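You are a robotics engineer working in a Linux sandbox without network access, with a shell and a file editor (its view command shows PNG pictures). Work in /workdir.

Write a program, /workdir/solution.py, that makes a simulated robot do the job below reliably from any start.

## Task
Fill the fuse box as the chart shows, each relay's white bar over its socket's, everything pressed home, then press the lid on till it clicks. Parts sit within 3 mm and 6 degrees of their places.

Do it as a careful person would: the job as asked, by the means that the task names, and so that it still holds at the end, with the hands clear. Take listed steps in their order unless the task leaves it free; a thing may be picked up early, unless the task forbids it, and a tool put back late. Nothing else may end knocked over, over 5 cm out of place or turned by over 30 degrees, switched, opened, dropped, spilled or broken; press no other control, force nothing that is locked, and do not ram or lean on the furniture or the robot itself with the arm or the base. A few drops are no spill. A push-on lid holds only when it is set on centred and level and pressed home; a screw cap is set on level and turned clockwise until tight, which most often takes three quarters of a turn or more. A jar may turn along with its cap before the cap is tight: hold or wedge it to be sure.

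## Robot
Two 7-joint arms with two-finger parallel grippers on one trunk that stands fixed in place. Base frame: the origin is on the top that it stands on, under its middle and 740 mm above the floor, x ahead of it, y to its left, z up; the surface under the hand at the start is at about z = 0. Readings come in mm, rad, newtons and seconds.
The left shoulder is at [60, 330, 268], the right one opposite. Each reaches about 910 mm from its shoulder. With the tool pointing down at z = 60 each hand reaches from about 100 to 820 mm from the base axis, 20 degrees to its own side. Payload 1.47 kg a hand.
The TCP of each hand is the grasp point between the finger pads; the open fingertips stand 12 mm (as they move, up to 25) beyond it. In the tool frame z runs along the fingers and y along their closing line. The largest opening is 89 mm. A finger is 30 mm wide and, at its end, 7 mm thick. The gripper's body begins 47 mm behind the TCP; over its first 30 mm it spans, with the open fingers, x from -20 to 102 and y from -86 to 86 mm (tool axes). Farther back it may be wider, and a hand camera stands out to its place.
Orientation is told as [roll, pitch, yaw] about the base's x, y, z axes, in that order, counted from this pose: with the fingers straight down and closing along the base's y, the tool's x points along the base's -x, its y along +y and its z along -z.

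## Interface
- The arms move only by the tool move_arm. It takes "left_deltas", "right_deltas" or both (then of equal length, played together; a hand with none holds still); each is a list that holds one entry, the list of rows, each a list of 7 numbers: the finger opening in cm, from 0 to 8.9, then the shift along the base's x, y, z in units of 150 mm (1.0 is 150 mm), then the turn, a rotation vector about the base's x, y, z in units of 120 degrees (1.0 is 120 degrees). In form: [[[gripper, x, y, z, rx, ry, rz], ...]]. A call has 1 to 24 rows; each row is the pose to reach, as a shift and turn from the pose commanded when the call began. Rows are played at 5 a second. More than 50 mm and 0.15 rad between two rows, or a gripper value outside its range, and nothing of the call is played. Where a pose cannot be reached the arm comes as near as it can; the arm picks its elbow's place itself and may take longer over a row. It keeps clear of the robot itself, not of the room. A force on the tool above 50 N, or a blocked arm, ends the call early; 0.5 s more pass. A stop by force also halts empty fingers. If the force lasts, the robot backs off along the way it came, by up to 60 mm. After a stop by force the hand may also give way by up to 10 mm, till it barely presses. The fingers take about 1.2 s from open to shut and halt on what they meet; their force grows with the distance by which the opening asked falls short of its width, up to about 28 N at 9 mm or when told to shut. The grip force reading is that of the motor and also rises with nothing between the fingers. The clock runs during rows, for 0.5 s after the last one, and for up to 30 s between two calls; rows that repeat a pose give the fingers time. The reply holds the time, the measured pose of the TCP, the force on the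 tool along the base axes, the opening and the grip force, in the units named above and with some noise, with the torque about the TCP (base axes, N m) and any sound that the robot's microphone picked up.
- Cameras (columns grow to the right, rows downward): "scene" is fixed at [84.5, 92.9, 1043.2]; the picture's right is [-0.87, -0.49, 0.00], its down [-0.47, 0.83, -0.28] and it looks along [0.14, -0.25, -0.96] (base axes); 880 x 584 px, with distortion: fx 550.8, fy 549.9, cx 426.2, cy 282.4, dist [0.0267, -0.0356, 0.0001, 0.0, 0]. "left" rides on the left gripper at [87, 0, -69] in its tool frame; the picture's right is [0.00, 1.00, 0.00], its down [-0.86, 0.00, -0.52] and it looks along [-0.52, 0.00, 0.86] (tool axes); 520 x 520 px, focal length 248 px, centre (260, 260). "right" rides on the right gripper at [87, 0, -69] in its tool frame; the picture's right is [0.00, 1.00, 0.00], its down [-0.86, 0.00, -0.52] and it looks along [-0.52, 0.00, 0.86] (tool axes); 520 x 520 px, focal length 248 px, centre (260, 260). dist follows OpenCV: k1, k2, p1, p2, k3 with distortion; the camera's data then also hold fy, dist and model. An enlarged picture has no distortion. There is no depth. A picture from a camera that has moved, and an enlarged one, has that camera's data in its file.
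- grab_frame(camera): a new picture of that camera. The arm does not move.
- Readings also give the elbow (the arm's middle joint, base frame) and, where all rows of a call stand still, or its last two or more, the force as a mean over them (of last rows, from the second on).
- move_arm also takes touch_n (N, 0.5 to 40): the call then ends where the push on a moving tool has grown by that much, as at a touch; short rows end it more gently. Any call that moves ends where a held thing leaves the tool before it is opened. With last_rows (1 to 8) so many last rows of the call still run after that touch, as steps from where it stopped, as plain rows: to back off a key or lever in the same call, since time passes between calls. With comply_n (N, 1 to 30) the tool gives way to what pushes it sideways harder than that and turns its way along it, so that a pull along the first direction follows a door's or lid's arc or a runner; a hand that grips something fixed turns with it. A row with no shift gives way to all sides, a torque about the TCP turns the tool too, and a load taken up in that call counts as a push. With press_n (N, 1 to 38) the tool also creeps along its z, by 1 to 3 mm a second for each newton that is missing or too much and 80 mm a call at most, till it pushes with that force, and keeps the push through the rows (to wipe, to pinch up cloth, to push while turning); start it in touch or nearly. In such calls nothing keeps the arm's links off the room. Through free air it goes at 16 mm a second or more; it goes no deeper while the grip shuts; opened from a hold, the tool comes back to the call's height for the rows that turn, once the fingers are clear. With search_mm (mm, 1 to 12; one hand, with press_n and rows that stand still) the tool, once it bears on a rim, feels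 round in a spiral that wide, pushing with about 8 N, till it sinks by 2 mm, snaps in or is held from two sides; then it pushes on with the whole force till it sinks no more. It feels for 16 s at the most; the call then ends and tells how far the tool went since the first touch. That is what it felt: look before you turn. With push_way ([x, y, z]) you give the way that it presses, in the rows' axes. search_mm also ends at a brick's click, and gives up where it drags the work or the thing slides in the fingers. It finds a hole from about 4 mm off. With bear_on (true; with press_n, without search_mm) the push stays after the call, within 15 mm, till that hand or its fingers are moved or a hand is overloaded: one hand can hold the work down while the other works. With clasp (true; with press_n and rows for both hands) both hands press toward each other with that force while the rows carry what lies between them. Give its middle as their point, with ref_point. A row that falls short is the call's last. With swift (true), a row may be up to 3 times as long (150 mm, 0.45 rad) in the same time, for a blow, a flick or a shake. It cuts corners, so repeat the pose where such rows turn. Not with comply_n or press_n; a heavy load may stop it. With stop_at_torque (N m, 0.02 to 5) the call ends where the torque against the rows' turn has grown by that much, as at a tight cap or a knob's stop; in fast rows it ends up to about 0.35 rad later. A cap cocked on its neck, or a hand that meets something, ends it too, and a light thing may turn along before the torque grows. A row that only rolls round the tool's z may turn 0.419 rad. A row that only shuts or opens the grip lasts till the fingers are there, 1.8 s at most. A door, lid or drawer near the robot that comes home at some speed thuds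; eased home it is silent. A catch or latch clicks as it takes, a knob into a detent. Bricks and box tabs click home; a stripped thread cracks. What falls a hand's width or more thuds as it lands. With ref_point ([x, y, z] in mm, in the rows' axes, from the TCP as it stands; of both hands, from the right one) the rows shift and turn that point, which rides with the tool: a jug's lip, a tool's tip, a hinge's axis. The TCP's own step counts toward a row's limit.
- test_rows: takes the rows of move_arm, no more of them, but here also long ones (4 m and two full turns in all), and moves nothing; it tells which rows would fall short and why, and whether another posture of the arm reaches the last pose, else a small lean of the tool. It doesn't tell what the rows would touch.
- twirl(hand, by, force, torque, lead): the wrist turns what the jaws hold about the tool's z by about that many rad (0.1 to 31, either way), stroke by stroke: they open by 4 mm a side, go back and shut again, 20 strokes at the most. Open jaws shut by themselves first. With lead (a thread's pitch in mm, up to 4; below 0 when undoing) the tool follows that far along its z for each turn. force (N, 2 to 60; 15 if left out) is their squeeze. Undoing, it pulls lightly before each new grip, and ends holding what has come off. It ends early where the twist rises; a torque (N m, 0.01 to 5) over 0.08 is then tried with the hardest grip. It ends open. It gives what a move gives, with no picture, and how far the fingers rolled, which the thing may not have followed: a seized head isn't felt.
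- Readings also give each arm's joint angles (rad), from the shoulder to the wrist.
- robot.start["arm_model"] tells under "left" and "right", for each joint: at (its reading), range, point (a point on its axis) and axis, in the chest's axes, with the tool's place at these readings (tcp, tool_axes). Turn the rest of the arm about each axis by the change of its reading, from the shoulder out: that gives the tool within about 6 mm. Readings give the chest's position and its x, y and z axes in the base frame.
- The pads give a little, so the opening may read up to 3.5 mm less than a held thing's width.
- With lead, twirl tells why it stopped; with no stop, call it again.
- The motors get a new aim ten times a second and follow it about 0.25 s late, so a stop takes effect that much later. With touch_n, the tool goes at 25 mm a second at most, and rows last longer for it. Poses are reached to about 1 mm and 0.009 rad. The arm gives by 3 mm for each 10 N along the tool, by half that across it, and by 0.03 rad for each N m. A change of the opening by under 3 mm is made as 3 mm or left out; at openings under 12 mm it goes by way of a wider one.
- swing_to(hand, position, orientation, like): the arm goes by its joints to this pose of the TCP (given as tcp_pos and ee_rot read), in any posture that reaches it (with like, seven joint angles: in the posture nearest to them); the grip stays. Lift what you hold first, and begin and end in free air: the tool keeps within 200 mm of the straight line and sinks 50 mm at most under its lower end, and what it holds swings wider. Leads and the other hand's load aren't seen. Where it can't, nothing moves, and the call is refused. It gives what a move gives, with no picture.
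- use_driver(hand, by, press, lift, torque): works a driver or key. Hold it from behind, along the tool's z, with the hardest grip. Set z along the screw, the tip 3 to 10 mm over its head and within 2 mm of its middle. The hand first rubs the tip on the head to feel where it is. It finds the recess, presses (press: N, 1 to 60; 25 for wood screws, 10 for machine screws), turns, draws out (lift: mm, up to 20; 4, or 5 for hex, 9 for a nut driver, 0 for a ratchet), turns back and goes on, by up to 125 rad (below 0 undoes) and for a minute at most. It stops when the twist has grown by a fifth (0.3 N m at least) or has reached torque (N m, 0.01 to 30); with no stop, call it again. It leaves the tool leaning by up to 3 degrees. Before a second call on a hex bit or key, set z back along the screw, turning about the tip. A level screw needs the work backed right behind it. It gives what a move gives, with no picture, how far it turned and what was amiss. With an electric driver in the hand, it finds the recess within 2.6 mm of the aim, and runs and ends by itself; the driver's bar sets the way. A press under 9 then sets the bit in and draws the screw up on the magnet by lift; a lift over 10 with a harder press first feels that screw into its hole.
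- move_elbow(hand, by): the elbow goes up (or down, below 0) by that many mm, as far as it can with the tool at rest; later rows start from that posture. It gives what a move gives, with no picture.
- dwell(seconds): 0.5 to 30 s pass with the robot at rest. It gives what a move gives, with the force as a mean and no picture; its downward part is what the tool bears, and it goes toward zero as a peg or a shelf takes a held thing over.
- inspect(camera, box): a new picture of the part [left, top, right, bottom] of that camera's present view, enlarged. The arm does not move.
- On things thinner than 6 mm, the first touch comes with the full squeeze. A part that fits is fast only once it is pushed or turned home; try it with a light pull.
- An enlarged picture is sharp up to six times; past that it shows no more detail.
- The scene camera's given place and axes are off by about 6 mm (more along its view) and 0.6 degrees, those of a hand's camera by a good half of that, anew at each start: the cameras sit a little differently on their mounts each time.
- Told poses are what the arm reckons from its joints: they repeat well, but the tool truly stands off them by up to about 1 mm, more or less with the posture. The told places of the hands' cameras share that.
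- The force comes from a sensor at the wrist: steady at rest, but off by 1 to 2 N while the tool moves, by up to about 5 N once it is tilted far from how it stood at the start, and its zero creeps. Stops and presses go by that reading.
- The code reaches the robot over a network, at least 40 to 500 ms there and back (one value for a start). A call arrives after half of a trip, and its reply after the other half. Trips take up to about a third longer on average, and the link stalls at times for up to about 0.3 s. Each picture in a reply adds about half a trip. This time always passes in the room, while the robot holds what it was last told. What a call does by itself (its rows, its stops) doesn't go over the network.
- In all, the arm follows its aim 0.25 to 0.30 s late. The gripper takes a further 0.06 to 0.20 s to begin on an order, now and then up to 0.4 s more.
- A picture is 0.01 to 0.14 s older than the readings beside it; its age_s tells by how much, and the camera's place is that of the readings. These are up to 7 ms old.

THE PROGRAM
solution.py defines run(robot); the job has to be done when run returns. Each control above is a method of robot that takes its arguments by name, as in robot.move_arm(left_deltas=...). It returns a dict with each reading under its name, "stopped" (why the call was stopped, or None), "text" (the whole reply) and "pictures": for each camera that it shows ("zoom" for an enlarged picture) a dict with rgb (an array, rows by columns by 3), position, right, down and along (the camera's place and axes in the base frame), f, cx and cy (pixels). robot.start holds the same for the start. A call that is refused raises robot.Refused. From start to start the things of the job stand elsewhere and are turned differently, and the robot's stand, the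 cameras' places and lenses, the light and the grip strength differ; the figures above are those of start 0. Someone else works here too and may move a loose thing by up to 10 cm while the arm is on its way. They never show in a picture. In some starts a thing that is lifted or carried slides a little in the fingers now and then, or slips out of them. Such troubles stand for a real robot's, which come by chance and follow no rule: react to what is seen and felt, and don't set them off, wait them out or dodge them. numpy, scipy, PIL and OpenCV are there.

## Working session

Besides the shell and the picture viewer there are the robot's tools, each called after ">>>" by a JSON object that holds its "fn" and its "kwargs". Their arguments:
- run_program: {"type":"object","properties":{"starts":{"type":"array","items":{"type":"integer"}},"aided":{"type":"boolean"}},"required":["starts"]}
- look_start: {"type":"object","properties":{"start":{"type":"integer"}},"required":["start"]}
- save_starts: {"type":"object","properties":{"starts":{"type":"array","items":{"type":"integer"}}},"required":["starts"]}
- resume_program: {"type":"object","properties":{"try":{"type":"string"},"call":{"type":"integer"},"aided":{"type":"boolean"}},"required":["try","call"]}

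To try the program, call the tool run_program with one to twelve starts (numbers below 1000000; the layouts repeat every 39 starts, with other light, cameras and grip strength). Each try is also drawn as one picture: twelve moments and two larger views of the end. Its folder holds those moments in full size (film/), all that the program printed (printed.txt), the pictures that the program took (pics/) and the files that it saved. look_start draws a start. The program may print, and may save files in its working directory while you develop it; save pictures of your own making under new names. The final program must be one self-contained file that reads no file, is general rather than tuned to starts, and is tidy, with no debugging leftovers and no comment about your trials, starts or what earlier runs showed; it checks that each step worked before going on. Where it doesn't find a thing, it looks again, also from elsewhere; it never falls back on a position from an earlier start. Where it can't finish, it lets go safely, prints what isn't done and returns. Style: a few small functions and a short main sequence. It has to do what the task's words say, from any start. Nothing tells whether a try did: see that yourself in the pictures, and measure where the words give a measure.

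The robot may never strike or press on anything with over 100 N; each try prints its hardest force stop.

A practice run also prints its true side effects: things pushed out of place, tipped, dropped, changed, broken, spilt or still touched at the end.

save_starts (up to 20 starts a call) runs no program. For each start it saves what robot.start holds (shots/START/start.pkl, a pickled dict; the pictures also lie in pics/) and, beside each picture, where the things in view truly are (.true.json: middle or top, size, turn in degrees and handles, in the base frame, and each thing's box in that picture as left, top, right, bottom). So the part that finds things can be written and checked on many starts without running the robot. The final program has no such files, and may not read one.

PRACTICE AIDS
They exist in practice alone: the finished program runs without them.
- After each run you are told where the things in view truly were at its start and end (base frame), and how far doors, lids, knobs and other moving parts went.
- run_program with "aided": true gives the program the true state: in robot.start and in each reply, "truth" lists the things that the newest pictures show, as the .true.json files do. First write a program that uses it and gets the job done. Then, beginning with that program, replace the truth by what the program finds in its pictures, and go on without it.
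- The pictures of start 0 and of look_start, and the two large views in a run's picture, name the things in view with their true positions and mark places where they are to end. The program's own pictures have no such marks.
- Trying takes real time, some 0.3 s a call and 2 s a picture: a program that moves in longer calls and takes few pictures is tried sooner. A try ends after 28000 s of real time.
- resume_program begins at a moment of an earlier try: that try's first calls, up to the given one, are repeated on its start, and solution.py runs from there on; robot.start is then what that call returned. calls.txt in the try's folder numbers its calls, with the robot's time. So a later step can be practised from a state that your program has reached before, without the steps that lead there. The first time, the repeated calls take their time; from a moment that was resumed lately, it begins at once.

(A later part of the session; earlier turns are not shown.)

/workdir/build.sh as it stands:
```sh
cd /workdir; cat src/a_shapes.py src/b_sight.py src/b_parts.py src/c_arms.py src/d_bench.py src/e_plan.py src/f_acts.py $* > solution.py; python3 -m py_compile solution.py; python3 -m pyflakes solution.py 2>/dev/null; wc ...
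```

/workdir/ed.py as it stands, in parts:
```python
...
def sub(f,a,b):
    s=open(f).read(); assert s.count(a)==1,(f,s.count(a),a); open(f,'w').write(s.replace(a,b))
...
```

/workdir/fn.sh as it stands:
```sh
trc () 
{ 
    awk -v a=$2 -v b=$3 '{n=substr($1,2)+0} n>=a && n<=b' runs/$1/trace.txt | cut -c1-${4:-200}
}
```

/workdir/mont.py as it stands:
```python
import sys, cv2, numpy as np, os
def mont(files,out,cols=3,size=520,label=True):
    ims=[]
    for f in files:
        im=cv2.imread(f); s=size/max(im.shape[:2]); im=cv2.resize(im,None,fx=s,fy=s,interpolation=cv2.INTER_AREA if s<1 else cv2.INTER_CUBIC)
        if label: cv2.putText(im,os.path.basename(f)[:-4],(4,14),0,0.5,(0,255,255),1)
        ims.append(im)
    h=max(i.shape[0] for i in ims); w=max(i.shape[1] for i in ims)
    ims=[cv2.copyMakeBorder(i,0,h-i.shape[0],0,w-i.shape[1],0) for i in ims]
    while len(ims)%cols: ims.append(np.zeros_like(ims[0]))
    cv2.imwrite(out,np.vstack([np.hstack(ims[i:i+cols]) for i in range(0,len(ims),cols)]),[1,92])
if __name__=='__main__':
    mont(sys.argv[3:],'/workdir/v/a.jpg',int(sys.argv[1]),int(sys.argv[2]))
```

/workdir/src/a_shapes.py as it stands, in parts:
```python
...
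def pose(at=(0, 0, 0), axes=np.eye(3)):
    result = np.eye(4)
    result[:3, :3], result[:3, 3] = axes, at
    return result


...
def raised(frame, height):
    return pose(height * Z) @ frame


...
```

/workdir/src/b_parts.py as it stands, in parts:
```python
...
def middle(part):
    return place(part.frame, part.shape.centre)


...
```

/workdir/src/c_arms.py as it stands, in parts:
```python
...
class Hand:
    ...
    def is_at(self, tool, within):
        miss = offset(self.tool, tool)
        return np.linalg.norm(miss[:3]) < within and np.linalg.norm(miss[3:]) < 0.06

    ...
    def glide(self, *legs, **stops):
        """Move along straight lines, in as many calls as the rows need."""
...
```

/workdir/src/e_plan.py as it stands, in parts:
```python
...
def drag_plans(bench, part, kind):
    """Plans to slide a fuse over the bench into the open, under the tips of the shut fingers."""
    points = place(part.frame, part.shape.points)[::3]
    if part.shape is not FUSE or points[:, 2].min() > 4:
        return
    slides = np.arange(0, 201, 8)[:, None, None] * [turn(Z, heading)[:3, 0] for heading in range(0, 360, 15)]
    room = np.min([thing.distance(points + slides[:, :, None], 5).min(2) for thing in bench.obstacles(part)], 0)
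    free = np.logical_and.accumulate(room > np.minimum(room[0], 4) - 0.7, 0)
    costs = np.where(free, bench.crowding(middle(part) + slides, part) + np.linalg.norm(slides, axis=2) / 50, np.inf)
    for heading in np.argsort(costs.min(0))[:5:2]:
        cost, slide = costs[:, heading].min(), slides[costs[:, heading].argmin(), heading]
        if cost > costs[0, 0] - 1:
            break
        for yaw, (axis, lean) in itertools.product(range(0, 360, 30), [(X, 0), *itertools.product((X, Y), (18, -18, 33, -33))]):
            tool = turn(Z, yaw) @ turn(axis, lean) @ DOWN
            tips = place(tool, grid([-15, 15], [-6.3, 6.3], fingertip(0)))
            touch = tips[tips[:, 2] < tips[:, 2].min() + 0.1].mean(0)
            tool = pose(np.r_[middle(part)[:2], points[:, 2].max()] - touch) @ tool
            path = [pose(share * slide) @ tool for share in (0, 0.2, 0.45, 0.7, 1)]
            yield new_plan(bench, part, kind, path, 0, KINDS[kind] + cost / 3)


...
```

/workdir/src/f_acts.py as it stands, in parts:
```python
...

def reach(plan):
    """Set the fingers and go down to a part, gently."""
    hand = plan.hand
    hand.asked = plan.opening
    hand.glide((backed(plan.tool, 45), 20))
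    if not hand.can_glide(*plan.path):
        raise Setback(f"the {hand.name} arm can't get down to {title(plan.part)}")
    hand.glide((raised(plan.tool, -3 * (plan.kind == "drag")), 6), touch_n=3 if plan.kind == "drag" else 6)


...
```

>>> {"fn": "run_program", "kwargs": {"starts": [31,0,30,20,37,26], "aided": true}}

```text
start 31: the program ran to its end; ended at 813 s after 417 calls; force stops 0; side effects: none; picture: runs/029_start31/film.png
truly, at the start (base frame, mm): yellow blade fuse middle [119.0, -16.0, 4.0], turned 102.0 degrees; red blade fuse middle [2.0, 231.0, 4.0], turned 170.0 degrees; green blade fuse middle [217.0, 528.0, 4.0], turned 63.0 degrees; blue blade fuse middle [54.0, 144.0, 4.0], turned -21.0 degrees; orange blade fuse middle [444.0, 448.0, 4.0], turned 148.0 degrees; green blade fuse middle [126.0, 228.0, 4.0], turned 88.0 degrees; white blade fuse middle [339.0, 203.0, 4.0], turned -127.0 degrees; lamp relay middle [413.0, 184.0, 19.0], turned 49.0 degrees; lamp relay middle [335.0, -60.0, 19.0], turned -151.0 degrees; horn relay middle [88.0, 76.0, 19.0], turned 25.0 degrees; fuse box lid middle [181.0, -136.0, 39.0], turned -1.0 degrees; fuse chart middle [593.0, 141.0, 133.0], turned -80.0 degrees; insulating tape middle [660.0, -250.0, 10.0], turned -90.0 degrees; black wire spool middle [665.0, 440.0, 35.0], turned 90.0 degrees; yellow wire spool middle [685.0, 550.0, 35.0], turned 90.0 degrees; torch middle [650.0, -410.0, 22.0], turned -40.0 degrees
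truly, at the end (base frame, mm): yellow blade fuse middle [195.0, 191.0, 50.0], turned 90.0 degrees; red blade fuse middle [195.0, 164.0, 50.0], turned 90.0 degrees; green blade fuse middle [195.0, 56.0, 50.0], turned 90.0 degrees; blue blade fuse middle [195.0, 110.0, 50.0], turned 90.0 degrees; orange blade fuse middle [195.0, 83.0, 50.0], turned -90.0 degrees; green blade fuse middle [195.0, 137.0, 50.0], turned 90.0 degrees; white blade fuse middle [195.0, 29.0, 50.0], turned -90.0 degrees; lamp relay middle [257.0, 184.0, 54.0], turned -89.0 degrees; flasher relay middle [257.0, 135.0, 53.0], turned -90.0 degrees; lamp relay middle [257.0, 84.0, 54.0], turned -90.0 degrees; horn relay middle [257.0, 35.0, 53.0], turned -91.0 degrees; fuse box lid middle [222.0, 110.0, 61.0], turned -90.0 degrees; red wire spool middle [670.0, 660.0, 35.0], turned 90.0 degrees; yellow wire spool middle [685.0, 550.0, 35.0], turned 90.0 degrees
The box is filled and closed.
real 1273 cpu 157

start 0: the program ran to its end; ended at 1082 s after 477 calls; force stops 1, the hardest at 50 N; side effects: none; picture: runs/029_start0/film.png
truly, at the start (base frame, mm): yellow blade fuse middle [177.0, -285.0, 4.0], turned 180.0 degrees; red blade fuse middle [37.0, 176.0, 4.0], turned -69.0 degrees; green blade fuse middle [294.0, -102.0, 5.0], turned -119.0 degrees; blue blade fuse middle [406.0, -48.0, 4.0], turned 124.0 degrees; orange blade fuse middle [169.0, -321.0, 4.0], turned 4.0 degrees; green blade fuse middle [63.0, -196.0, 4.0], turned 41.0 degrees; white blade fuse middle [440.0, 71.0, 4.0], turned 102.0 degrees; lamp relay middle [85.0, 47.0, 19.0], turned -91.0 degrees; flasher relay middle [184.0, -32.0, 19.0], turned 118.0 degrees; lamp relay middle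 [389.0, -182.0, 19.0], turned 73.0 degrees; horn relay middle [454.0, -45.0, 19.0], turned -89.0 degrees; fuse box lid middle [174.0, -462.0, 39.0], turned 179.0 degrees; fuse chart middle [639.0, -270.0, 133.0], turned -99.0 degrees; black wire spool middle [715.0, 90.0, 35.0], turned 90.0 degrees; insulating tape middle [710.0, -600.0, 10.0], turned -90.0 degrees
truly, at the end (base frame, mm): yellow blade fuse middle [245.0, -159.0, 50.0], turned 90.0 degrees; red blade fuse middle [245.0, -186.0, 50.0], turned 90.0 degrees; green blade fuse middle [245.0, -294.0, 50.0], turned 90.0 degrees; blue blade fuse middle [245.0, -240.0, 50.0], turned 90.0 degrees; orange blade fuse middle [245.0, -267.0, 50.0], turned -90.0 degrees; green blade fuse middle [245.0, -213.0, 50.0], turned -90.0 degrees; white blade fuse middle [245.0, -321.0, 50.0], turned 90.0 degrees; lamp relay middle [307.0, -265.0, 53.0], turned -90.0 degrees; flasher relay middle [307.0, -215.0, 54.0], turned -90.0 degrees; lamp relay middle [307.0, -165.0, 53.0], turned -90.0 degrees; horn relay middle [308.0, -315.0, 54.0], turned -90.0 degrees; fuse box lid middle [272.0, -240.0, 61.0], turned -90.0 degrees; notebook middle [660.0, 680.0, 7.0], turned -102.0 degrees; torch middle [700.0, -760.0, 22.0], turned -40.0 degrees; insulating tape middle [710.0, -600.0, 10.0], turned -90.0 degrees
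Setback: the fingers got no proper hold of the blue fuse
Setback: the green fuse is no longer where it was seen
The box is filled and closed.
real 1555 cpu 213

start 30: the program ran to its end; ended at 1137 s after 467 calls; force stops 0; side effects: none; picture: runs/029_start30/film.png
truly, at the start (base frame, mm): yellow blade fuse middle [448.0, -233.0, 4.0], turned -158.0 degrees; red blade fuse middle [325.0, 137.0, 25.0], turned 90.0 degrees; green blade fuse middle [295.0, -66.0, 5.0], turned 177.0 degrees; blue blade fuse middle [388.0, 120.0, 4.0], turned -142.0 degrees; orange blade fuse middle [295.0, 238.0, 4.0], turned 114.0 degrees; green blade fuse middle [397.0, -36.0, 4.0], turned -18.0 degrees; white blade fuse middle [136.0, -185.0, 4.0], turned 169.0 degrees; lamp relay middle [406.0, -171.0, 19.0], turned 90.0 degrees; flasher relay middle [90.0, 213.0, 19.0], turned 142.0 degrees; lamp relay middle [148.0, -81.0, 19.0], turned -136.0 degrees; horn relay middle [446.0, -106.0, 19.0], turned -18.0 degrees; fuse box lid middle [232.0, -520.0, 39.0], turned 149.0 degrees; fuse chart middle [640.0, -176.0, 133.0], turned -80.0 degrees; black wire spool middle [715.0, 140.0, 35.0], turned 90.0 degrees
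truly, at the end (base frame, mm): yellow blade fuse middle [245.0, -109.0, 50.0], turned 90.0 degrees; red blade fuse middle [245.0, -136.0, 50.0], turned 90.0 degrees; green blade fuse middle [245.0, -244.0, 50.0], turned 90.0 degrees; blue blade fuse middle [245.0, -190.0, 50.0], turned -90.0 degrees; orange blade fuse middle [245.0, -217.0, 50.0], turned 90.0 degrees; green blade fuse middle [245.0, -163.0, 50.0], turned 90.0 degrees; white blade fuse middle [245.0, -271.0, 50.0], turned -90.0 degrees; lamp relay middle [307.0, -215.0, 53.0], turned -90.0 degrees; flasher relay middle [307.0, -165.0, 53.0], turned -90.0 degrees; lamp relay middle [307.0, -115.0, 53.0], turned -90.0 degrees; horn relay middle [307.0, -265.0, 53.0], turned -90.0 degrees; fuse box lid middle [272.0, -190.0, 61.0], turned -90.0 degrees; torch middle [700.0, -710.0, 22.0], turned -40.0 degrees
Setback: the fingers got no proper hold of the blue relay
Setback: the green fuse is no longer where it was seen
Setback: the green fuse is no longer where it was seen
Setback: the green fuse is no longer where it was seen
The box is filled and closed.
real 1747 cpu 270

start 20: the program ran to its end; ended at 815 s after 409 calls; force stops 0; side effects: none; picture: runs/029_start20/film.png
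truly, at the start (base frame, mm): yellow blade fuse middle [413.0, -77.0, 4.0], turned -145.0 degrees; red blade fuse middle [378.0, 6.0, 4.0], turned -27.0 degrees; green blade fuse middle [141.0, 119.0, 4.0], turned 150.0 degrees; blue blade fuse middle [165.0, -227.0, 4.0], turned -38.0 degrees; orange blade fuse middle [383.0, -164.0, 4.0], turned 97.0 degrees; green blade fuse middle [197.0, 193.0, 4.0], turned 78.0 degrees; white blade fuse middle [160.0, 9.0, 4.0], turned 77.0 degrees; lamp relay middle [467.0, 82.0, 19.0], turned 8.0 degrees; flasher relay middle [160.0, -78.0, 19.0], turned -80.0 degrees; lamp relay middle [376.0, -362.0, 14.0], turned 46.0 degrees; horn relay middle [379.0, -216.0, 19.0], turned 101.0 degrees; fuse box lid middle [175.0, -527.0, 39.0], turned 31.0 degrees; fuse chart middle [588.0, -306.0, 133.0], turned -103.0 degrees; black wire spool middle [715.0, 90.0, 35.0], turned 90.0 degrees
truly, at the end (base frame, mm): yellow blade fuse middle [245.0, -159.0, 50.0], turned -90.0 degrees; red blade fuse middle [245.0, -186.0, 50.0], turned 90.0 degrees; green blade fuse middle [245.0, -213.0, 50.0], turned 90.0 degrees; blue blade fuse middle [245.0, -240.0, 50.0], turned 90.0 degrees; orange blade fuse middle [245.0, -267.0, 50.0], turned 90.0 degrees; green blade fuse middle [245.0, -294.0, 50.0], turned 90.0 degrees; white blade fuse middle [245.0, -321.0, 50.0], turned 90.0 degrees; lamp relay middle [307.0, -165.0, 53.0], turned -90.0 degrees; flasher relay middle [307.0, -214.0, 54.0], turned -91.0 degrees; lamp relay middle [307.0, -264.0, 54.0], turned -90.0 degrees; horn relay middle [307.0, -314.0, 54.0], turned -90.0 degrees; fuse box lid middle [272.0, -240.0, 61.0], turned 90.0 degrees; notebook middle [660.0, 680.0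, 7.0], turned -102.0 degrees; torch middle [700.0, -760.0, 22.0], turned -40.0 degrees; insulating tape middle [710.0, -600.0, 10.0], turned -90.0 degrees
Setback: the left arm can't get down to the blue fuse
The box is filled and closed.
real 1172 cpu 124

start 37: the program ran to its end; ended at 962 s after 437 calls; force stops 0; side effects: none; picture: runs/029_start37/film.png
truly, at the start (base frame, mm): yellow blade fuse middle [134.0, -211.0, 4.0], turned -93.0 degrees; red blade fuse middle [192.0, -247.0, 4.0], turned -99.0 degrees; green blade fuse middle [419.0, -10.0, 4.0], turned 121.0 degrees; blue blade fuse middle [370.0, -64.0, 4.0], turned 159.0 degrees; orange blade fuse middle [105.0, -31.0, 4.0], turned -169.0 degrees; green blade fuse middle [245.0, -102.0, 5.0], turned -15.0 degrees; white blade fuse middle [116.0, 54.0, 4.0], turned 58.0 degrees; lamp relay middle [382.0, -199.0, 14.0], turned -82.0 degrees; flasher relay middle [72.0, -162.0, 19.0], turned -55.0 degrees; lamp relay middle [212.0, 177.0, 19.0], turned 132.0 degrees; horn relay middle [373.0, -278.0, 19.0], turned 0.0 degrees; fuse box lid middle [203.0, -477.0, 39.0], turned -177.0 degrees; fuse chart middle [636.0, -323.0, 133.0], turned -100.0 degrees; black wire spool middle [715.0, 90.0, 35.0], turned 90.0 degrees; yellow wire spool middle [735.0, 200.0, 35.0], turned 90.0 degrees; red wire spool middle [720.0, 310.0, 35.0], turned 90.0 degrees
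truly, at the end (base frame, mm): yellow blade fuse middle [245.0, -159.0, 50.0], turned 90.0 degrees; red blade fuse middle [245.0, -186.0, 50.0], turned -90.0 degrees; green blade fuse middle [245.0, -294.0, 50.0], turned 90.0 degrees; blue blade fuse middle [245.0, -240.0, 50.0], turned 90.0 degrees; orange blade fuse middle [245.0, -267.0, 50.0], turned 90.0 degrees; green blade fuse middle [245.0, -213.0, 50.0], turned 90.0 degrees; white blade fuse middle [245.0, -321.0, 50.0], turned 90.0 degrees; lamp relay middle [307.0, -265.0, 53.0], turned -90.0 degrees; flasher relay middle [307.0, -214.0, 54.0], turned -90.0 degrees; lamp relay middle [307.0, -165.0, 53.0], turned -90.0 degrees; horn relay middle [307.0, -315.0, 53.0], turned -90.0 degrees; fuse box lid middle [272.0, -240.0, 61.0], turned -90.0 degrees; notebook middle [660.0, 680.0, 7.0], turned -102.0 degrees; torch middle [700.0, -760.0, 22.0], turned -40.0 degrees; insulating tape middle [710.0, -600.0, 10.0], turned -90.0 degrees
The box is filled and closed.
real 1414 cpu 175

start 26: the program ran to its end; ended at 961 s after 427 calls; force stops 0; side effects: none; picture: runs/029_start26/film.png
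truly, at the start (base frame, mm): yellow blade fuse middle [153.0, -188.0, 4.0], turned 46.0 degrees; red blade fuse middle [310.0, 87.0, 25.0], turned 90.0 degrees; green blade fuse middle [233.0, 176.0, 4.0], turned 70.0 degrees; blue blade fuse middle [391.0, -226.0, 4.0], turned -171.0 degrees; orange blade fuse middle [242.0, -101.0, 4.0], turned -179.0 degrees; green blade fuse middle [85.0, -67.0, 4.0], turned 6.0 degrees; white blade fuse middle [426.0, 59.0, 4.0], turned -113.0 degrees; lamp relay middle [393.0, -159.0, 19.0], turned -78.0 degrees; flasher relay middle [115.0, 30.0, 19.0], turned -2.0 degrees; lamp relay middle [73.0, -115.0, 19.0], turned -90.0 degrees; horn relay middle [118.0, 206.0, 19.0], turned 146.0 degrees; fuse box lid middle [172.0, -577.0, 39.0], turned 149.0 degrees; fuse chart middle [581.0, -193.0, 133.0], turned -86.0 degrees; black wire spool middle [715.0, 90.0, 35.0], turned 90.0 degrees
truly, at the end (base frame, mm): yellow blade fuse middle [245.0, -159.0, 50.0], turned 90.0 degrees; red blade fuse middle [245.0, -186.0, 50.0], turned 90.0 degrees; green blade fuse middle [245.0, -213.0, 50.0], turned 90.0 degrees; blue blade fuse middle [245.0, -240.0, 50.0], turned 90.0 degrees; orange blade fuse middle [245.0, -267.0, 50.0], turned 90.0 degrees; green blade fuse middle [245.0, -294.0, 50.0], turned 90.0 degrees; white blade fuse middle [245.0, -321.0, 50.0], turned 90.0 degrees; lamp relay middle [307.0, -165.0, 53.0], turned -90.0 degrees; flasher relay middle [307.0, -214.0, 54.0], turned -90.0 degrees; lamp relay middle [307.0, -264.0, 54.0], turned -90.0 degrees; horn relay middle [307.0, -315.0, 53.0], turned -90.0 degrees; fuse box lid middle [272.0, -240.0, 61.0], turned -90.0 degrees; torch middle [700.0,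 -760.0, 22.0], turned -40.0 degrees; insulating tape middle [710.0, -600.0, 10.0], turned -90.0 degrees
Setback: the red fuse slipped from the left hand
The box is filled and closed.
real 1480 cpu 233
```

```bash
cd /workdir; . ./fn.sh; grep -n -i "force on\|overload\|50 N\|PRINT" runs/029_start0/trace.txt | cut -c1-220; echo; grep -n "PRINT\|drag" runs/029_start30/trace.txt | cut -c1-200; echo; grep -n "PRINT" runs/029_start26/trace.txt | cut -c1-200
```

```text
77:[158 362s] PRINT Setback: the fingers got no proper hold of the blue fuse
126:[259 570s]  move left {'touch_n': 3} [ 291.2 -107.6   37.9] F [-0.7 -0.1  1.1] open 0.0 the force on the tool changed by as much []
133:[266 598s] PRINT Setback: the green fuse is no longer where it was seen
188:[365 834s]  move right {'touch_n': 3} [ 298.7 -107.    33.4] F [-0.6 -0.1  0.9] open 0.0 the force on the tool passed its limit a []
246:[471 1082s] PRINT The box is filled and closed.
247:[471 1082s] PRINT real 1555 cpu 213

39:[81 218s] PRINT Setback: the fingers got no proper hold of the blue relay
176:[347 762s] plan the green fuse drag left [290.5 -64.5  38.4] [90. -0.  0.] [116.  31.] open 0 w 0.0 cost 11.3 0.7s
178:[350 769s] plan the green fuse drag left [290.  -64.4  38.6] [90. -0.  0.] [116.  31.] open 0 w 0.0 cost 10.2 0.4s
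186:[360 815s] PRINT Setback: the green fuse is no longer where it was seen
188:[364 821s] plan the green fuse drag left [292.6 -63.6  38.1] [60. -0.  0.] [108.  29.] open 0 w 0.0 cost 15.6 0.6s
190:[367 842s] plan the green fuse drag left [292.1 -63.7  38.3] [60. -0.  0.] [108.  29.] open 0 w 0.0 cost 15.6 0.4s
198:[377 887s] PRINT Setback: the green fuse is no longer where it was seen
200:[381 893s] plan the green fuse drag left [293.8 -64.4  38.5] [-90.  -0.   0.] [108.  29.] open 0 w 0.0 cost 21.1 1.4s
202:[384 920s] plan the green fuse drag left [293.5 -64.   39.5] [-90.  -0.   0.] [108.  29.] open 0 w 0.0 cost 20.1 0.5s
210:[394 964s] PRINT Setback: the green fuse is no longer where it was seen
212:[398 970s] plan the green fuse drag left [295.4 -64.1  39.4] [120.  -0.   0.] [108.  29.] open 0 w 0.0 cost 26.8 1.9s
214:[401 991s] plan the green fuse drag left [295.5 -64.2  38.8] [120.  -0.   0.] [108.  29.] open 0 w 0.0 cost 26.4 0.7s
246:[463 1136s] PRINT The box is filled and closed.
247:[463 1136s] PRINT real 1747 cpu 270

79:[153 381s] PRINT Setback: the red fuse slipped from the left hand
216:[423 961s] PRINT The box is filled and closed.
217:[423 961s] PRINT real 1480 cpu 233
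```

```bash
cd /workdir && . ./fn.sh; trc 029_start0 252 270 230; echo ...; trc 029_start0 358 385 230; echo; echo START30; trc 029_start30 345 420 230; echo START26; trc 029_start26 135 175 200
```

```text
[253 546s] plan the green fuse drag left [ 291.8 -106.2   37.9] [60. -0.  0.] [128.   0.] open 0 w 0.0 cost 11.3 1.5s
[256 554s]   recognise the green fuse [ 291.2 -106.6    6.5] [ 61.8 -74.9  -1. ] merit 113 0.83 13.9s vs green blade fuse [ 0.1  0.5 -0.1] tilt 75
[256 554s] plan the green fuse drag left [ 291.2 -106.6   38.3] [60. -0.  0.] [128.   0.] open 0 w 0.0 cost 10.7 0.4s
[259 570s]  move left {'touch_n': 3} [ 291.2 -107.6   37.9] F [-0.7 -0.1  1.1] open 0.0 the force on the tool changed by as much []
[260 573s]  move left {'press_n': 5, 'comply_n': 1.5} [ 291.1 -107.9   37.7] F [-0.8 -0.2  4.4] open 0.0  []
[261 576s]  move left {'press_n': 5, 'touch_n': 15} [ 326.5 -107.6   27.1] F [-0.8 -0.1  0.1] open 0.0  []
[262 581s]  move left {'press_n': 5, 'touch_n': 15} [ 362.2 -107.3   24.3] F [-3.3  0.3  4.2] open 0.0  []
[263 587s]  move left {'press_n': 5, 'touch_n': 15} [ 397.5 -107.1   24.1] F [-4.2  0.3  6.5] open 0.0  []
[264 593s]  move left {'press_n': 5, 'touch_n': 15} [ 418.5 -107.4   24.4] F [-3.5 -0.1  4.8] open 0.0  []
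[266 598s]   recognise the green fuse [ 426.4 -102.7   23.1] [150.2   0.    0. ] merit -45 0.04 1.3s 
[266 598s] PRINT Setback: the green fuse is no longer where it was seen
[270 604s]   recognise the green fuse [ 298.6 -106.7    4.2] [-124.5   87.     0. ] merit 134 0.85 1.4s vs green blade fuse [ 0.1  0.3 -0.1] tilt 87
[270 604s] plan the green fuse drag left [  62.1 -195.2   37.2] [-150.  -18.    0.] [51. 51.] open 0 w 0.0 cost 12.7 4.3s
...
[359 818s] plan the green fuse drag right [ 298.6 -106.7   33.8] [90. -0.  0.] [120.   0.] open 0 w 0.0 cost 16.6 6.2s
[362 830s]   recognise the green fuse [ 298.8 -106.9    4.2] [-124.3   87.     0. ] merit 108 0.80 1.5s vs green blade fuse [ 0.2  0.1 -0.1] tilt 87
[362 830s] plan the green fuse drag right [ 298.8 -106.9   33.8] [90. -0.  0.] [120.   0.] open 0 w 0.0 cost 15.6 0.4s
[365 834s]  move right {'touch_n': 3} [ 298.7 -107.    33.4] F [-0.6 -0.1  0.9] open 0.0 the force on the tool passed its limit a []
[366 837s]  move right {'press_n': 5, 'comply_n': 1.5} [ 298.4 -107.    33.1] F [0.1 0.5 3. ] open 0.0  []
[367 840s]  move right {'press_n': 5, 'touch_n': 15} [ 334.  -106.5   33.1] F [-2.7  0.6  6. ] open 0.0  []
[368 845s]  move right {'press_n': 5, 'touch_n': 15} [ 368.8 -107.1   33.4] F [-2.1  0.3  4.2] open 0.0  []
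[369 851s]  move right {'press_n': 5, 'touch_n': 15} [ 405.4 -107.2   33.2] F [-2.6  0.6  5.7] open 0.0  []
[370 856s]  move right {'press_n': 5, 'touch_n': 15} [ 417.9 -107.    33.2] F [-1.6  0.1  3.9] open 0.0  []
[372 861s]   recognise the green fuse [ 417.5 -107.5    4.2] [-124.9   87.    -0. ] merit 131 0.81 1.5s vs green blade fuse [ 1.   0.5 -0.1] tilt 87
[373 865s] plan the green fuse pass right [428.2 -92.2  26.5] [-124.9   -3.    -0. ]  open 42 w 29.1 cost 7.6 0.1s
[376 870s]   recognise the green fuse [ 417.5 -107.6    4.2] [-125.1   87.     0. ] merit 116 0.81 1.3s vs green blade fuse [ 1.   0.4 -0.1] tilt 87
[376 870s] plan the green fuse pass right [428.2 -92.3  26.5] [-125.1   -3.     0. ]  open 42 w 29.1 cost 7.2 0.1s
[379 873s]  move right {'touch_n': 6} [427.9 -91.5  25.9] F [-0.6  0.6  0. ] open 41.9  []
[380 878s]  grip right 28.8 28.0 [-0.7  0.7  0.2]
[381 878s]  move right {'touch_n': 10} [428.2 -91.1  46.2] F [-0.6  0.6  0.2] open 28.8  []
[382 882s]   meeting [380.8 -21.5 190.8] [ 90.  -44.9   0. ] [90.3 44.9  0.4] 0.2s

START30
[345 757s]  move left {'press_n': 28, 'comply_n': 1.5} [ 245.3 -219.5   90.8] F [-1.3  4.2 26.9] open 0.0  ['heard: snap']
[347 762s] plan the green fuse drag left [290.5 -64.5  38.4] [90. -0.  0.] [116.  31.] open 0 w 0.0 cost 11.3 0.7s
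[350 769s]   recognise the green fuse [290.  -64.4   6.6] [171.2  75.4   7.4] merit 97 0.77 15.7s vs green blade fuse [ 0.7 -0.1  0.1] tilt 77
[350 769s] plan the green fuse drag left [290.  -64.4  38.6] [90. -0.  0.] [116.  31.] open 0 w 0.0 cost 10.2 0.4s
[353 787s]  move left {'touch_n': 3} [289.9 -65.1  36.6] F [ 0.2 -0.1  0.3] open 0.0 the force on the tool changed by as much []
[354 791s]  move left {'press_n': 5, 'comply_n': 1.5} [289.9 -65.   36.4] F [0.2 0.3 6.1] open 0.0  []
[355 793s]  move left {'press_n': 5, 'touch_n': 15} [322.4 -56.6  24.5] F [-2.8  0.7  5.1] open 0.0  []
[356 799s]  move left {'press_n': 5, 'touch_n': 15} [356.8 -46.4  24.3] F [-4.3  0.1  6.5] open 0.0  []
[357 804s]  move left {'press_n': 5, 'touch_n': 15} [392.3 -36.7  24.4] F [-1.4 -1.1  3.4] open 0.0  []
[358 810s]  move left {'press_n': 5, 'touch_n': 15} [405.  -32.9  24.3] F [-2.1  0.   4.6] open 0.0  []
[360 815s]   recognise the green fuse [410.3 -35.5  23.1] [ 2.4 -0.  -0. ] merit -44 0.09 1.4s 
[360 815s] PRINT Setback: the green fuse is no longer where it was seen
[364 821s]   recognise the green fuse [292.6 -63.6   6.3] [170.2  76.1   4.5] merit 132 0.82 15.8s vs green blade fuse [ 1.3 -0.1 -0.2] tilt 75
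[364 821s] plan the green fuse drag left [292.6 -63.6  38.1] [60. -0.  0.] [108.  29.] open 0 w 0.0 cost 15.6 0.6s
[367 842s]   recognise the green fuse [292.1 -63.7   6.4] [168.6  75.2   2.8] merit 113 0.79 16.2s vs green blade fuse [ 0.8 -0.2 -0.1] tilt 75
[367 842s] plan the green fuse drag left [292.1 -63.7  38.3] [60. -0.  0.] [108.  29.] open 0 w 0.0 cost 15.6 0.4s
[370 861s]  move left {'touch_n': 3} [292.3 -63.5  37.1] F [0.3 0.6 0.6] open 0.0 the force on the tool changed by as much []
[371 865s]  move left {'press_n': 5, 'comply_n': 1.5} [292.8 -63.9  36.9] F [0.8 2.5 5.9] open 0.0  []
[372 867s]  move left {'press_n': 5, 'touch_n': 15} [326.3 -55.2  24.7] F [-1.4  0.2  3.9] open 0.0  []
[373 873s]  move left {'press_n': 5, 'touch_n': 15} [360.9 -44.8  24.4] F [-2.2 -1.1  3.7] open 0.0  []
[374 878s]  move left {'press_n': 5, 'touch_n': 15} [396.  -35.1  24.4] F [-2.4 -0.4  3.8] open 0.0  []
[375 884s]  move left {'press_n': 5, 'touch_n': 15} [400.1 -33.6  24.8] F [-2.5 -0.2  4.2] open 0.0  []
[377 887s]   recognise the green fuse [400.7 -26.5  23.1] [153.1  -0.   -0. ] merit -29 0.16 1.3s 
[377 887s] PRINT Setback: the green fuse is no longer where it was seen
[381 893s]   recognise the green fuse [293.8 -64.4   6.6] [167.3  74.5   1.3] merit 128 0.82 16.2s vs green blade fuse [ 0.5  0.2 -0. ] tilt 74
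[381 893s] plan the green fuse drag left [293.8 -64.4  38.5] [-90.  -0.   0.] [108.  29.] open 0 w 0.0 cost 21.1 1.4s
[384 920s]   recognise the green fuse [293.5 -64.    7.2] [169.8  73.3   4.2] merit 139 0.84 15.6s vs green blade fuse [0.1 0.5 0.5] tilt 74
[384 920s] plan the green fuse drag left [293.5 -64.   39.5] [-90.  -0.   0.] [108.  29.] open 0 w 0.0 cost 20.1 0.5s
[387 938s]  move left {'touch_n': 3} [292.8 -63.7  36.7] F [-0.2  0.3  0.1] open 0.0  []
[388 941s]  move left {'press_n': 5, 'comply_n': 1.5} [293.5 -64.3  36.5] F [-0.6  1.8  5.3] open 0.0  []
[389 944s]  move left {'press_n': 5, 'touch_n': 15} [326.2 -56.   24.4] F [-4.2 -0.4  6.4] open 0.0  []
[390 949s]  move left {'press_n': 5, 'touch_n': 15} [362.6 -44.7  24.3] F [-1.9 -0.6  3.6] open 0.0  []
[391 955s]  move left {'press_n': 5, 'touch_n': 15} [396.9 -35.2  24.5] F [-2.7  0.7  4.4] open 0.0  []
[392 961s]  move left {'press_n': 5, 'touch_n': 15} [401.6 -34.2  24.5] F [-1.4 -0.6  2.9] open 0.0  []
[394 964s]   recognise the green fuse [411.3 -12.8  23.1] [ 8.9 -0.   0. ] merit -44 0.08 0.9s 
[394 964s] PRINT Setback: the green fuse is no longer where it was seen
[398 970s]   recognise the green fuse [295.4 -64.1   7.2] [171.4  73.5   4.1] merit 140 0.85 11.8s vs green blade fuse [ 0.1 -0.4  0.4] tilt 74
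[398 970s] plan the green fuse drag left [295.4 -64.1  39.4] [120.  -0.   0.] [108.  29.] open 0 w 0.0 cost 26.8 1.9s
[401 991s]   recognise the green fuse [295.5 -64.2   6.7] [ -6.3 -74.8  -6. ] merit 112 0.81 11.2s vs green blade fuse [ 0.2 -0.5  0.1] tilt 74
[401 991s] plan the green fuse drag left [295.5 -64.2  38.8] [120.  -0.   0.] [108.  29.] open 0 w 0.0 cost 26.4 0.7s
[404 1005s]  move left {'touch_n': 3} [295.7 -63.9  36.5] F [0.2 0.1 1. ] open 0.0  []
[405 1008s]  move left {'press_n': 5, 'comply_n': 1.5} [295.7 -64.   36.4] F [0.6 1.  3.7] open 0.0  []
[406 1010s]  move left {'press_n': 5, 'touch_n': 15} [329.7 -56.1  33.2] F [-1.7  0.   5.3] open 0.0  []
[407 1016s]  move left {'press_n': 5, 'touch_n': 15} [363.6 -46.5  33.4] F [-2.   0.1  5.7] open 0.0  []
[408 1022s]  move left {'press_n': 5, 'touch_n': 15} [398.2 -37.1  33.3] F [-1.9 -0.4  5.6] open 0.0  []
[409 1027s]  move left {'press_n': 5, 'touch_n': 15} [402.9 -35.9  33.2] F [-2.   0.   5.7] open 0.0  []
[411 1030s]   recognise the green fuse [404.7 -37.9   4.2] [172.5  87.   -0. ] merit 138 0.85 1.0s vs green blade fuse [ 0.7 -0.7 -0.1] tilt 87
[412 1034s] plan the green fuse pass left [423.1 -40.4  26.5] [172.5  -3.   -0. ]  open 42 w 29.1 cost 2.3 0.1s
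[415 1037s]   recognise the green fuse [404.4 -37.8   4.2] [172.4  87.    0. ] merit 124 0.84 0.9s vs green blade fuse [ 0.5 -0.6 -0.1] tilt 87
[415 1037s] plan the green fuse pass left [422.9 -40.3  26.5] [172.4  -3.    0. ]  open 42 w 29.1 cost 2.1 0.1s
[418 1041s]  move left {'touch_n': 6} [423.4 -40.7  27.7] F [ 0.1  0.  -0.5] open 41.2  []
[419 1046s]  grip left 28.8 27.3 [ 0.1  0.  -0.3]
[420 1046s]  move left {'touch_n': 10} [424.9 -40.9  47.4] F [ 0.1  0.2 -0.2] open 28.8  []
START26
[137 350s] plan the red fuse plug left [308.8  87.3  53.1] [89.9 -0.  -0. ]  open 42 w 29.1 cost 2.0 0.3s
[141 357s]   recognise the red fuse [310.5  86.1  31. ] [90.7 -0.  -0. ] merit 79 0.77 1.0s vs red blade fuse [ 0.5 -0.9 -0.1] tilt 0
[141 357s] plan the red fuse plug left [310.5  86.1  53.4] [90.7 -0.  -0. ]  open 42 w 29.1 cost 0.5 0.2s
[144 360s]  move left {'touch_n': 6} [310.3  85.6  53.6] F [ 0.1 -0.3  0. ] open 42.0  []
[145 364s]  grip left 29.2 27.9 [-0.2 -0.1  0.2]
[146 364s]  move left {'touch_n': 10} [309.9  85.6  53.8] F [-0.1 -0.1 -0.2] open 29.2 the force on the tool changed by as much []
[147 366s]  move left {'press_n': 26, 'comply_n': 1.5} [310.9  86.   56.1] F [  0.5   2.2 -25.9] open 29.2  []
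[148 368s]  move left {'press_n': 26, 'comply_n': 1.5} [311.6  85.7  57.9] F [  1.5   1.5 -26.1] open 29.2  []
[149 370s]  move left {'press_n': 26, 'comply_n': 1.5} [312.2  85.8  60. ] F [  1.1   0.9 -24.5] open 29.6  []
[150 373s]  move left {'press_n': 26, 'comply_n': 1.5} [312.3  85.9  61.5] F [ -0.6  -1.2 -24.8] open 29.2  []
[151 375s]  move left {'press_n': 26, 'comply_n': 1.5} [312.6  85.9  63.6] F [  1.4   0.9 -24.3] open 29.2  []
[152 378s]  move left {'press_n': 26, 'comply_n': 1.5} [313.2  85.7  72.1] F [  1.4   0.4 -20.2] open 29.6  []
[153 380s]  move left {} [317.1  83.3 109.8] F [-0.3 -0.4  0.3] open 0.0 the held thing left the tool; the comman []
[153 381s] PRINT Setback: the red fuse slipped from the left hand
[157 384s]   recognise the red fuse [ 575.6 -125.     4.2] [ 0. 87.  0.] merit -0 0.00 0.9s 
[158 384s]   recognise the red fuse [314.1  89.3  31.2] [-89.9  -0.4 -13.1] merit 58 0.58 11.6s vs red blade fuse [-0.2  2.3 -9.7] tilt 14
[159 384s]   recognise the white fuse [190.6 358.3   4.2] [-134.   87.    0.] merit -33 0.22 1.1s 
[163 408s]   recognise the red fuse [315.4  94.   31.3] [88.9  0.1 13. ] merit 99 0.76 12.0s vs red blade fuse [ 1.   7.  -9.7] tilt 14
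[163 408s] plan the blue fuse pass right [ 403.8 -223.4   26.5] [ 9.6  3.  -0. ]  open 42 w 29.1 cost 2.8 0.4s
[166 425s]   recognise the blue fuse [ 384.8 -227.5    4.2] [-170.3   87.     0. ] merit 124 0.84 1.2s vs blue blade fuse [-0.2 -0.5 -0.1] tilt 87
[166 425s] plan the blue fuse pass right [ 403.2 -224.4   26.5] [ 9.7  3.  -0. ]  open 42 w 29.1 cost 2.3 0.1s
[169 428s]  move right {'touch_n': 6} [ 402.6 -223.3   26.3] F [ 0.  -0.3  0.2] open 42.0  []
[170 432s]  grip right 28.7 28.3 [ 0.  -0.4  0.6]
[171 432s]  move right {'touch_n': 10} [ 403.5 -224.1   45.9] F [-0.3 -0.4 -0.1] open 28.7  []
[172 436s]   meeting [381.1 -21.2 191.8] [-90.  45.   0.] [-89.8 -45.   -0.1] 0.1s
```

```bash
cd /workdir && ls runs/029_start30/o03[5-9]*_rec.jpg runs/029_start30/o040*_rec.jpg runs/029_start0/o02[5-7]*rec.jpg; python3 mont.py 3 440 runs/029_start30/o0350_rec.jpg runs/029_start30/o0384_rec.jpg runs/029_start0/o0256_rec.jpg; sed -n 95,175p src/a_shapes.py
```

```text
runs/029_start0/o0256_rec.jpg
runs/029_start0/o0266_rec.jpg
runs/029_start0/o0270_rec.jpg
runs/029_start0/o0273_rec.jpg
runs/029_start30/o0350_rec.jpg
runs/029_start30/o0360_rec.jpg
runs/029_start30/o0364_rec.jpg
runs/029_start30/o0367_rec.jpg
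runs/029_start30/o0377_rec.jpg
runs/029_start30/o0381_rec.jpg
runs/029_start30/o0384_rec.jpg
runs/029_start30/o0394_rec.jpg
runs/029_start30/o0398_rec.jpg
runs/029_start30/o0401_rec.jpg
    The skin is points on the first block's faces, each with its patch (normal times area)."""

    def __init__(self, blocks, marks=(), spacing=4, radii=()):
        self.low, self.high = np.array(blocks, float).transpose(1, 0, 2)
        points, ways, bevels = [], [], []
        for (low, high), radius in itertools.zip_longest(np.array([*blocks, *marks], float), radii, fillvalue=0):
            for axis in np.flatnonzero(high - low > 1):
                spans = [np.unique(ends) for ends in zip(low, high)]
                count = max(1, int((high - low)[axis] / spacing))
                spans[axis] = np.linspace(low[axis], high[axis], count + 2)[1:-1]
                points.append(grid(*spans))
                ways.append(np.tile(np.eye(3)[axis], (len(points[-1]), 1)))
                bevels.append(radius * np.sign(2 * points[-1] - low - high) * (1 - ways[-1]))
        self.points, self.ways, self.bevels = map(np.vstack, (points, ways, bevels))
        self.centre, half = (self.low[0] + self.high[0]) / 2, (self.high[0] - self.low[0]) / 2
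        steps = grid(*[(-1, -0.78, -0.26, 0.26, 0.78, 1)] * 3)
        steps = steps[(np.abs(steps) == 1).sum(1) == 1]
        self.skin, self.patches = self.centre + half * steps, np.trunc(steps) * half.prod() / half / 4

    def outline(self, chosen, eye):
        """Where the chosen edge points show from an eye, given the rounding."""
        points, bevels = self.points[chosen], self.bevels[chosen]
        across = unit(np.cross(points - eye, self.ways[chosen])) * np.sign(bevels)
        grazed = np.abs(across.sum(1, keepdims=True)) > 1
        return points + bevels * (np.where(grazed, np.abs(across), 0.5 ** 0.5) - 1)

    def distance(self, points, limit=100):
        """How far points lie outside the blocks, up to a limit; below zero inside."""
        least, flat = np.full(points.shape[:-1], float(limit)), points.reshape(-1, 3)
        near = ((self.low < flat.max(0) + limit) & (self.high > flat.min(0) - limit)).all(1)
        for low, high in zip(self.low[near], self.high[near]):
            out = np.maximum(low - points, points - high)
            least = np.minimum(least, np.linalg.norm(np.maximum(out, 0), axis=-1) + np.minimum(out.max(-1), 0))
        return least

    def hides(self, points, eye):
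        ray = (eye - points)[:, None] + 1e-6
        a, b = (self.low + 0.15 - points[:, None]) / ray, (self.high - 0.15 - points[:, None]) / ray
        enter, leave = np.minimum(a, b).max(2), np.maximum(a, b).min(2)
        return ((leave > np.maximum(enter, 0)) & (leave < 1)).any(1)


class Thing:
    def __init__(self, shape, frame, colour=None):
        self.shape, self.frame, self.colour = shape, frame, colour

    def distance(self, points, limit=100):
        return self.shape.distance(place(inv(self.frame), points), limit)

    def hides(self, points, eye):
        back = inv(self.frame)
        return self.shape.hides(place(back, points), place(back, eye))


class Balls:
    """Balls that stand for an arm's links."""

    def __init__(self, centres, radii):
        self.centres, self.radii = centres, radii

    def hides(self, points, eye):
        rays, ways = unit(points - eye), self.centres - eye
        along = rays @ ways.T
        return ((along > 0) & (along < np.linalg.norm(points - eye, axis=1)[:, None])
                & ((ways ** 2).sum(1) - along ** 2 < self.radii ** 2)).any(1)


SOCKET_TOP = 45.8
RELAY_SOCKETS = grid(35, [75, 25, -25, -75], SOCKET_TOP)
FUSE_SOCKETS = grid(-27, np.arange(81, -82, -27), SOCKET_TOP)
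PINS = [(8.4, 0, 0.4, 3.15), (-8.5, 0, 3.15, 0.4), (0, 8.4, 3.15, 0.4), (0, -8.4, 3.15, 0.4)]
BLADES = [(0, 8.2, 0.4, 4.05), (0, -8.2, 0.4, 4.05)]

RELAY = Shape([block(0, 0, 14, 14, 0, 25.1)] + [block(*pin, -11.9, 0) for pin in PINS],
              [mark(10.2, 0, 1.8, 11.25, 25.6)], 1.5, [0.8])
FUSE = Shape([block(0, 0, 3.65, 14.45, 0, 21.1), block(0, 0, 4.5, 14.55, 17.5, 21.6)]
             + [block(*blade, -12.6, 0) for blade in BLADES], [], 1.5, [0.9, 0.8])
BOX = Shape([block(0, 0, 63.2, 107.2, 0, 22), block(0, 0, 58.5, 102.5, 21, 30)]
            + [block(x, y, 16.05, 16.05, 29, z) for x, y, z in RELAY_SOCKETS]
            + [block(x, y, 17.05, 8.1, 29, z) for x, y, z in FUSE_SOCKETS],
            [mark(x + 13.65, y, 1.4, 11.05, z) for x, y, z in RELAY_SOCKETS]
```

View /workdir/v/a.jpg

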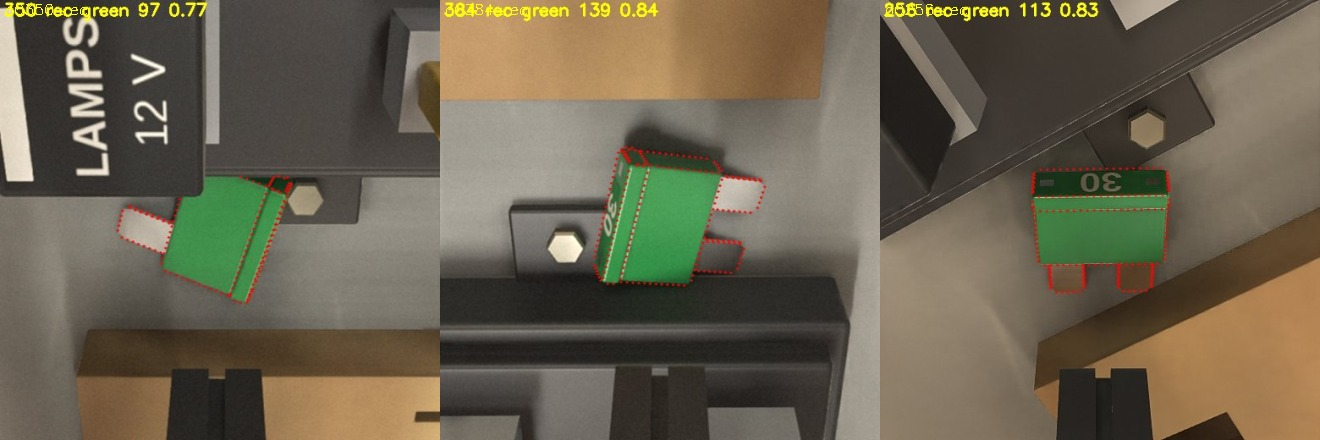

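```bash
cd /workdir && cat ed.py && python3 - <<'EOF'
from ed import *
sub(E, "    for heading in np.argsort(costs.min(0))[:5:2]:\n", "    crest = np.r_[(middle(part) + 6 * np.sign(part.frame[2, 2]) * part.frame[:3, 2])[:2], points[:, 2].max()]\n    for heading in np.argsort(costs.min(0))[:5:2]:\n")
sub(E, "tool = pose(np.r_[middle(part)[:2], points[:, 2].max()] - touch) @ tool", "tool = pose(crest - touch) @ tool")
sub(E, "under the tips of the shut fingers.", "with the tips of the shut fingers on its higher end.")
sub(F, """def reach(plan):
    \"\"\"Set the fingers and go down to a part, gently.\"\"\"""", """def reach(plan, short=0):
    \"\"\"Set the fingers and go down to a part, or to so many mm short of it.\"\"\"""")
sub(F, """    hand.glide((raised(plan.tool, -3 * (plan.kind == "drag")), 6), touch_n=3 if plan.kind == "drag" else 6)
""", """    hand.glide((raised(plan.tool, short), 6), touch_n=6)
""")
sub(F, """    reach(plan)
    if not hand.is_at(plan.tool, 6):
""", """    reach(plan, 5)
    hand.glide((raised(plan.tool, -3), 1.2), touch_n=3)
    if not hand.is_at(plan.tool, 6):
""")
sub(F, "tries=6", "tries=9")
EOF
sh build.sh src/x_dev.py; cat t23.py | head -40
```

```text
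A,B,P,C,D,E,F='src/a_shapes.py src/b_sight.py src/b_parts.py src/c_arms.py src/d_bench.py src/e_plan.py src/f_acts.py'.split()
def sub(f,a,b):
    s=open(f).read(); assert s.count(a)==1,(f,s.count(a),a); open(f,'w').write(s.replace(a,b))
def between(f,a,b,new):
    s=open(f).read(); i=s.index(a); j=s.index(b,i+1); open(f,'w').write(s[:i]+new+s[j:])
1733 solution.py
from t21 import *
B=pickle.load(open('boxes.pkl','rb'))
def full(s):
    b=bench(s,B[s][1],B[s][0]); T=tools.truth(s)
    b.empty=[L.Thing(L.RELAY,b.box.frame@L.pose(p),c) for p,c in zip(L.RELAY_SOCKETS,'black yellow black blue'.split())]+b.empty; b.seated=[]
    for t in T:
        if 'relay' in t['name']:
            b.loose.append(L.Thing(L.RELAY,L.pose(t['centre'])@truthR(L,t)@L.turn(L.Z,90)@L.pose((0,0,-6.65)),tcol(t)))
    if s==6:
        p=[p for p in b.loose if L.middle(p)[2]>15 and p.shape is L.FUSE][0]
        p.frame=L.pose((204.5,-285.3,25),L.Rotation.from_euler('ZYX',[.5,8.7,33],degrees=True).as_matrix())@L.pose(-L.FUSE.centre)
    return b
def ang(f): return np.degrees(L.Rotation.from_matrix((f@L.DOWN)[:3,:3]).as_euler('ZYX')).round()
for s in map(int,sys.argv[1:]):
    if B[s] is None or s==27: continue
    b=full(s); t00=time.time()
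    for shape in (L.RELAY,L.FUSE):
        for _ in range(16):
            parts=[p for p in b.loose if p.shape is shape]
            if not parts: break
            t=time.time()
            try: q=L.best_plan(b,parts)
            except L.Setback as e: print(s,'FAIL',e,[L.middle(p).round() for p in parts]); break
            if q.cost>12 or q.kind in('drag','shift'): print(s,L.title(q.part)[4:],q.kind,q.hand.name[0],L.middle(q.part).round(),ang(q.tool),(q.path[-1]-q.tool)[:2,3].round(),q.opening,f'c{q.cost:.0f} {time.time()-t:.0f}s',flush=True)
            if q.kind=='drag':
                q.part.frame=q.path[-1]@L.inv(q.tool)@q.part.frame
                if abs(q.part.frame[2,2])>.1: q.part.frame=L.pose([*L.middle(q.part)[:2],4.2])@L.turn(L.Y,87)@L.pose(-L.FUSE.centre)
            elif q.kind=='shift':
                sp=L.grid(np.arange(120,480,20),np.arange(-300,301,20),10); sp=sp[b.crowding(sp).argmin()]
                q.part.frame=L.pose((sp-L.middle(q.part))*(1,1,0))@q.part.frame
            else:
                b.loose.remove(q.part); sl=[x for x in b.empty if (x.shape,x.colour)==(shape,q.part.colour)][0]; b.empty.remove(sl); b.seated.append(sl)
```

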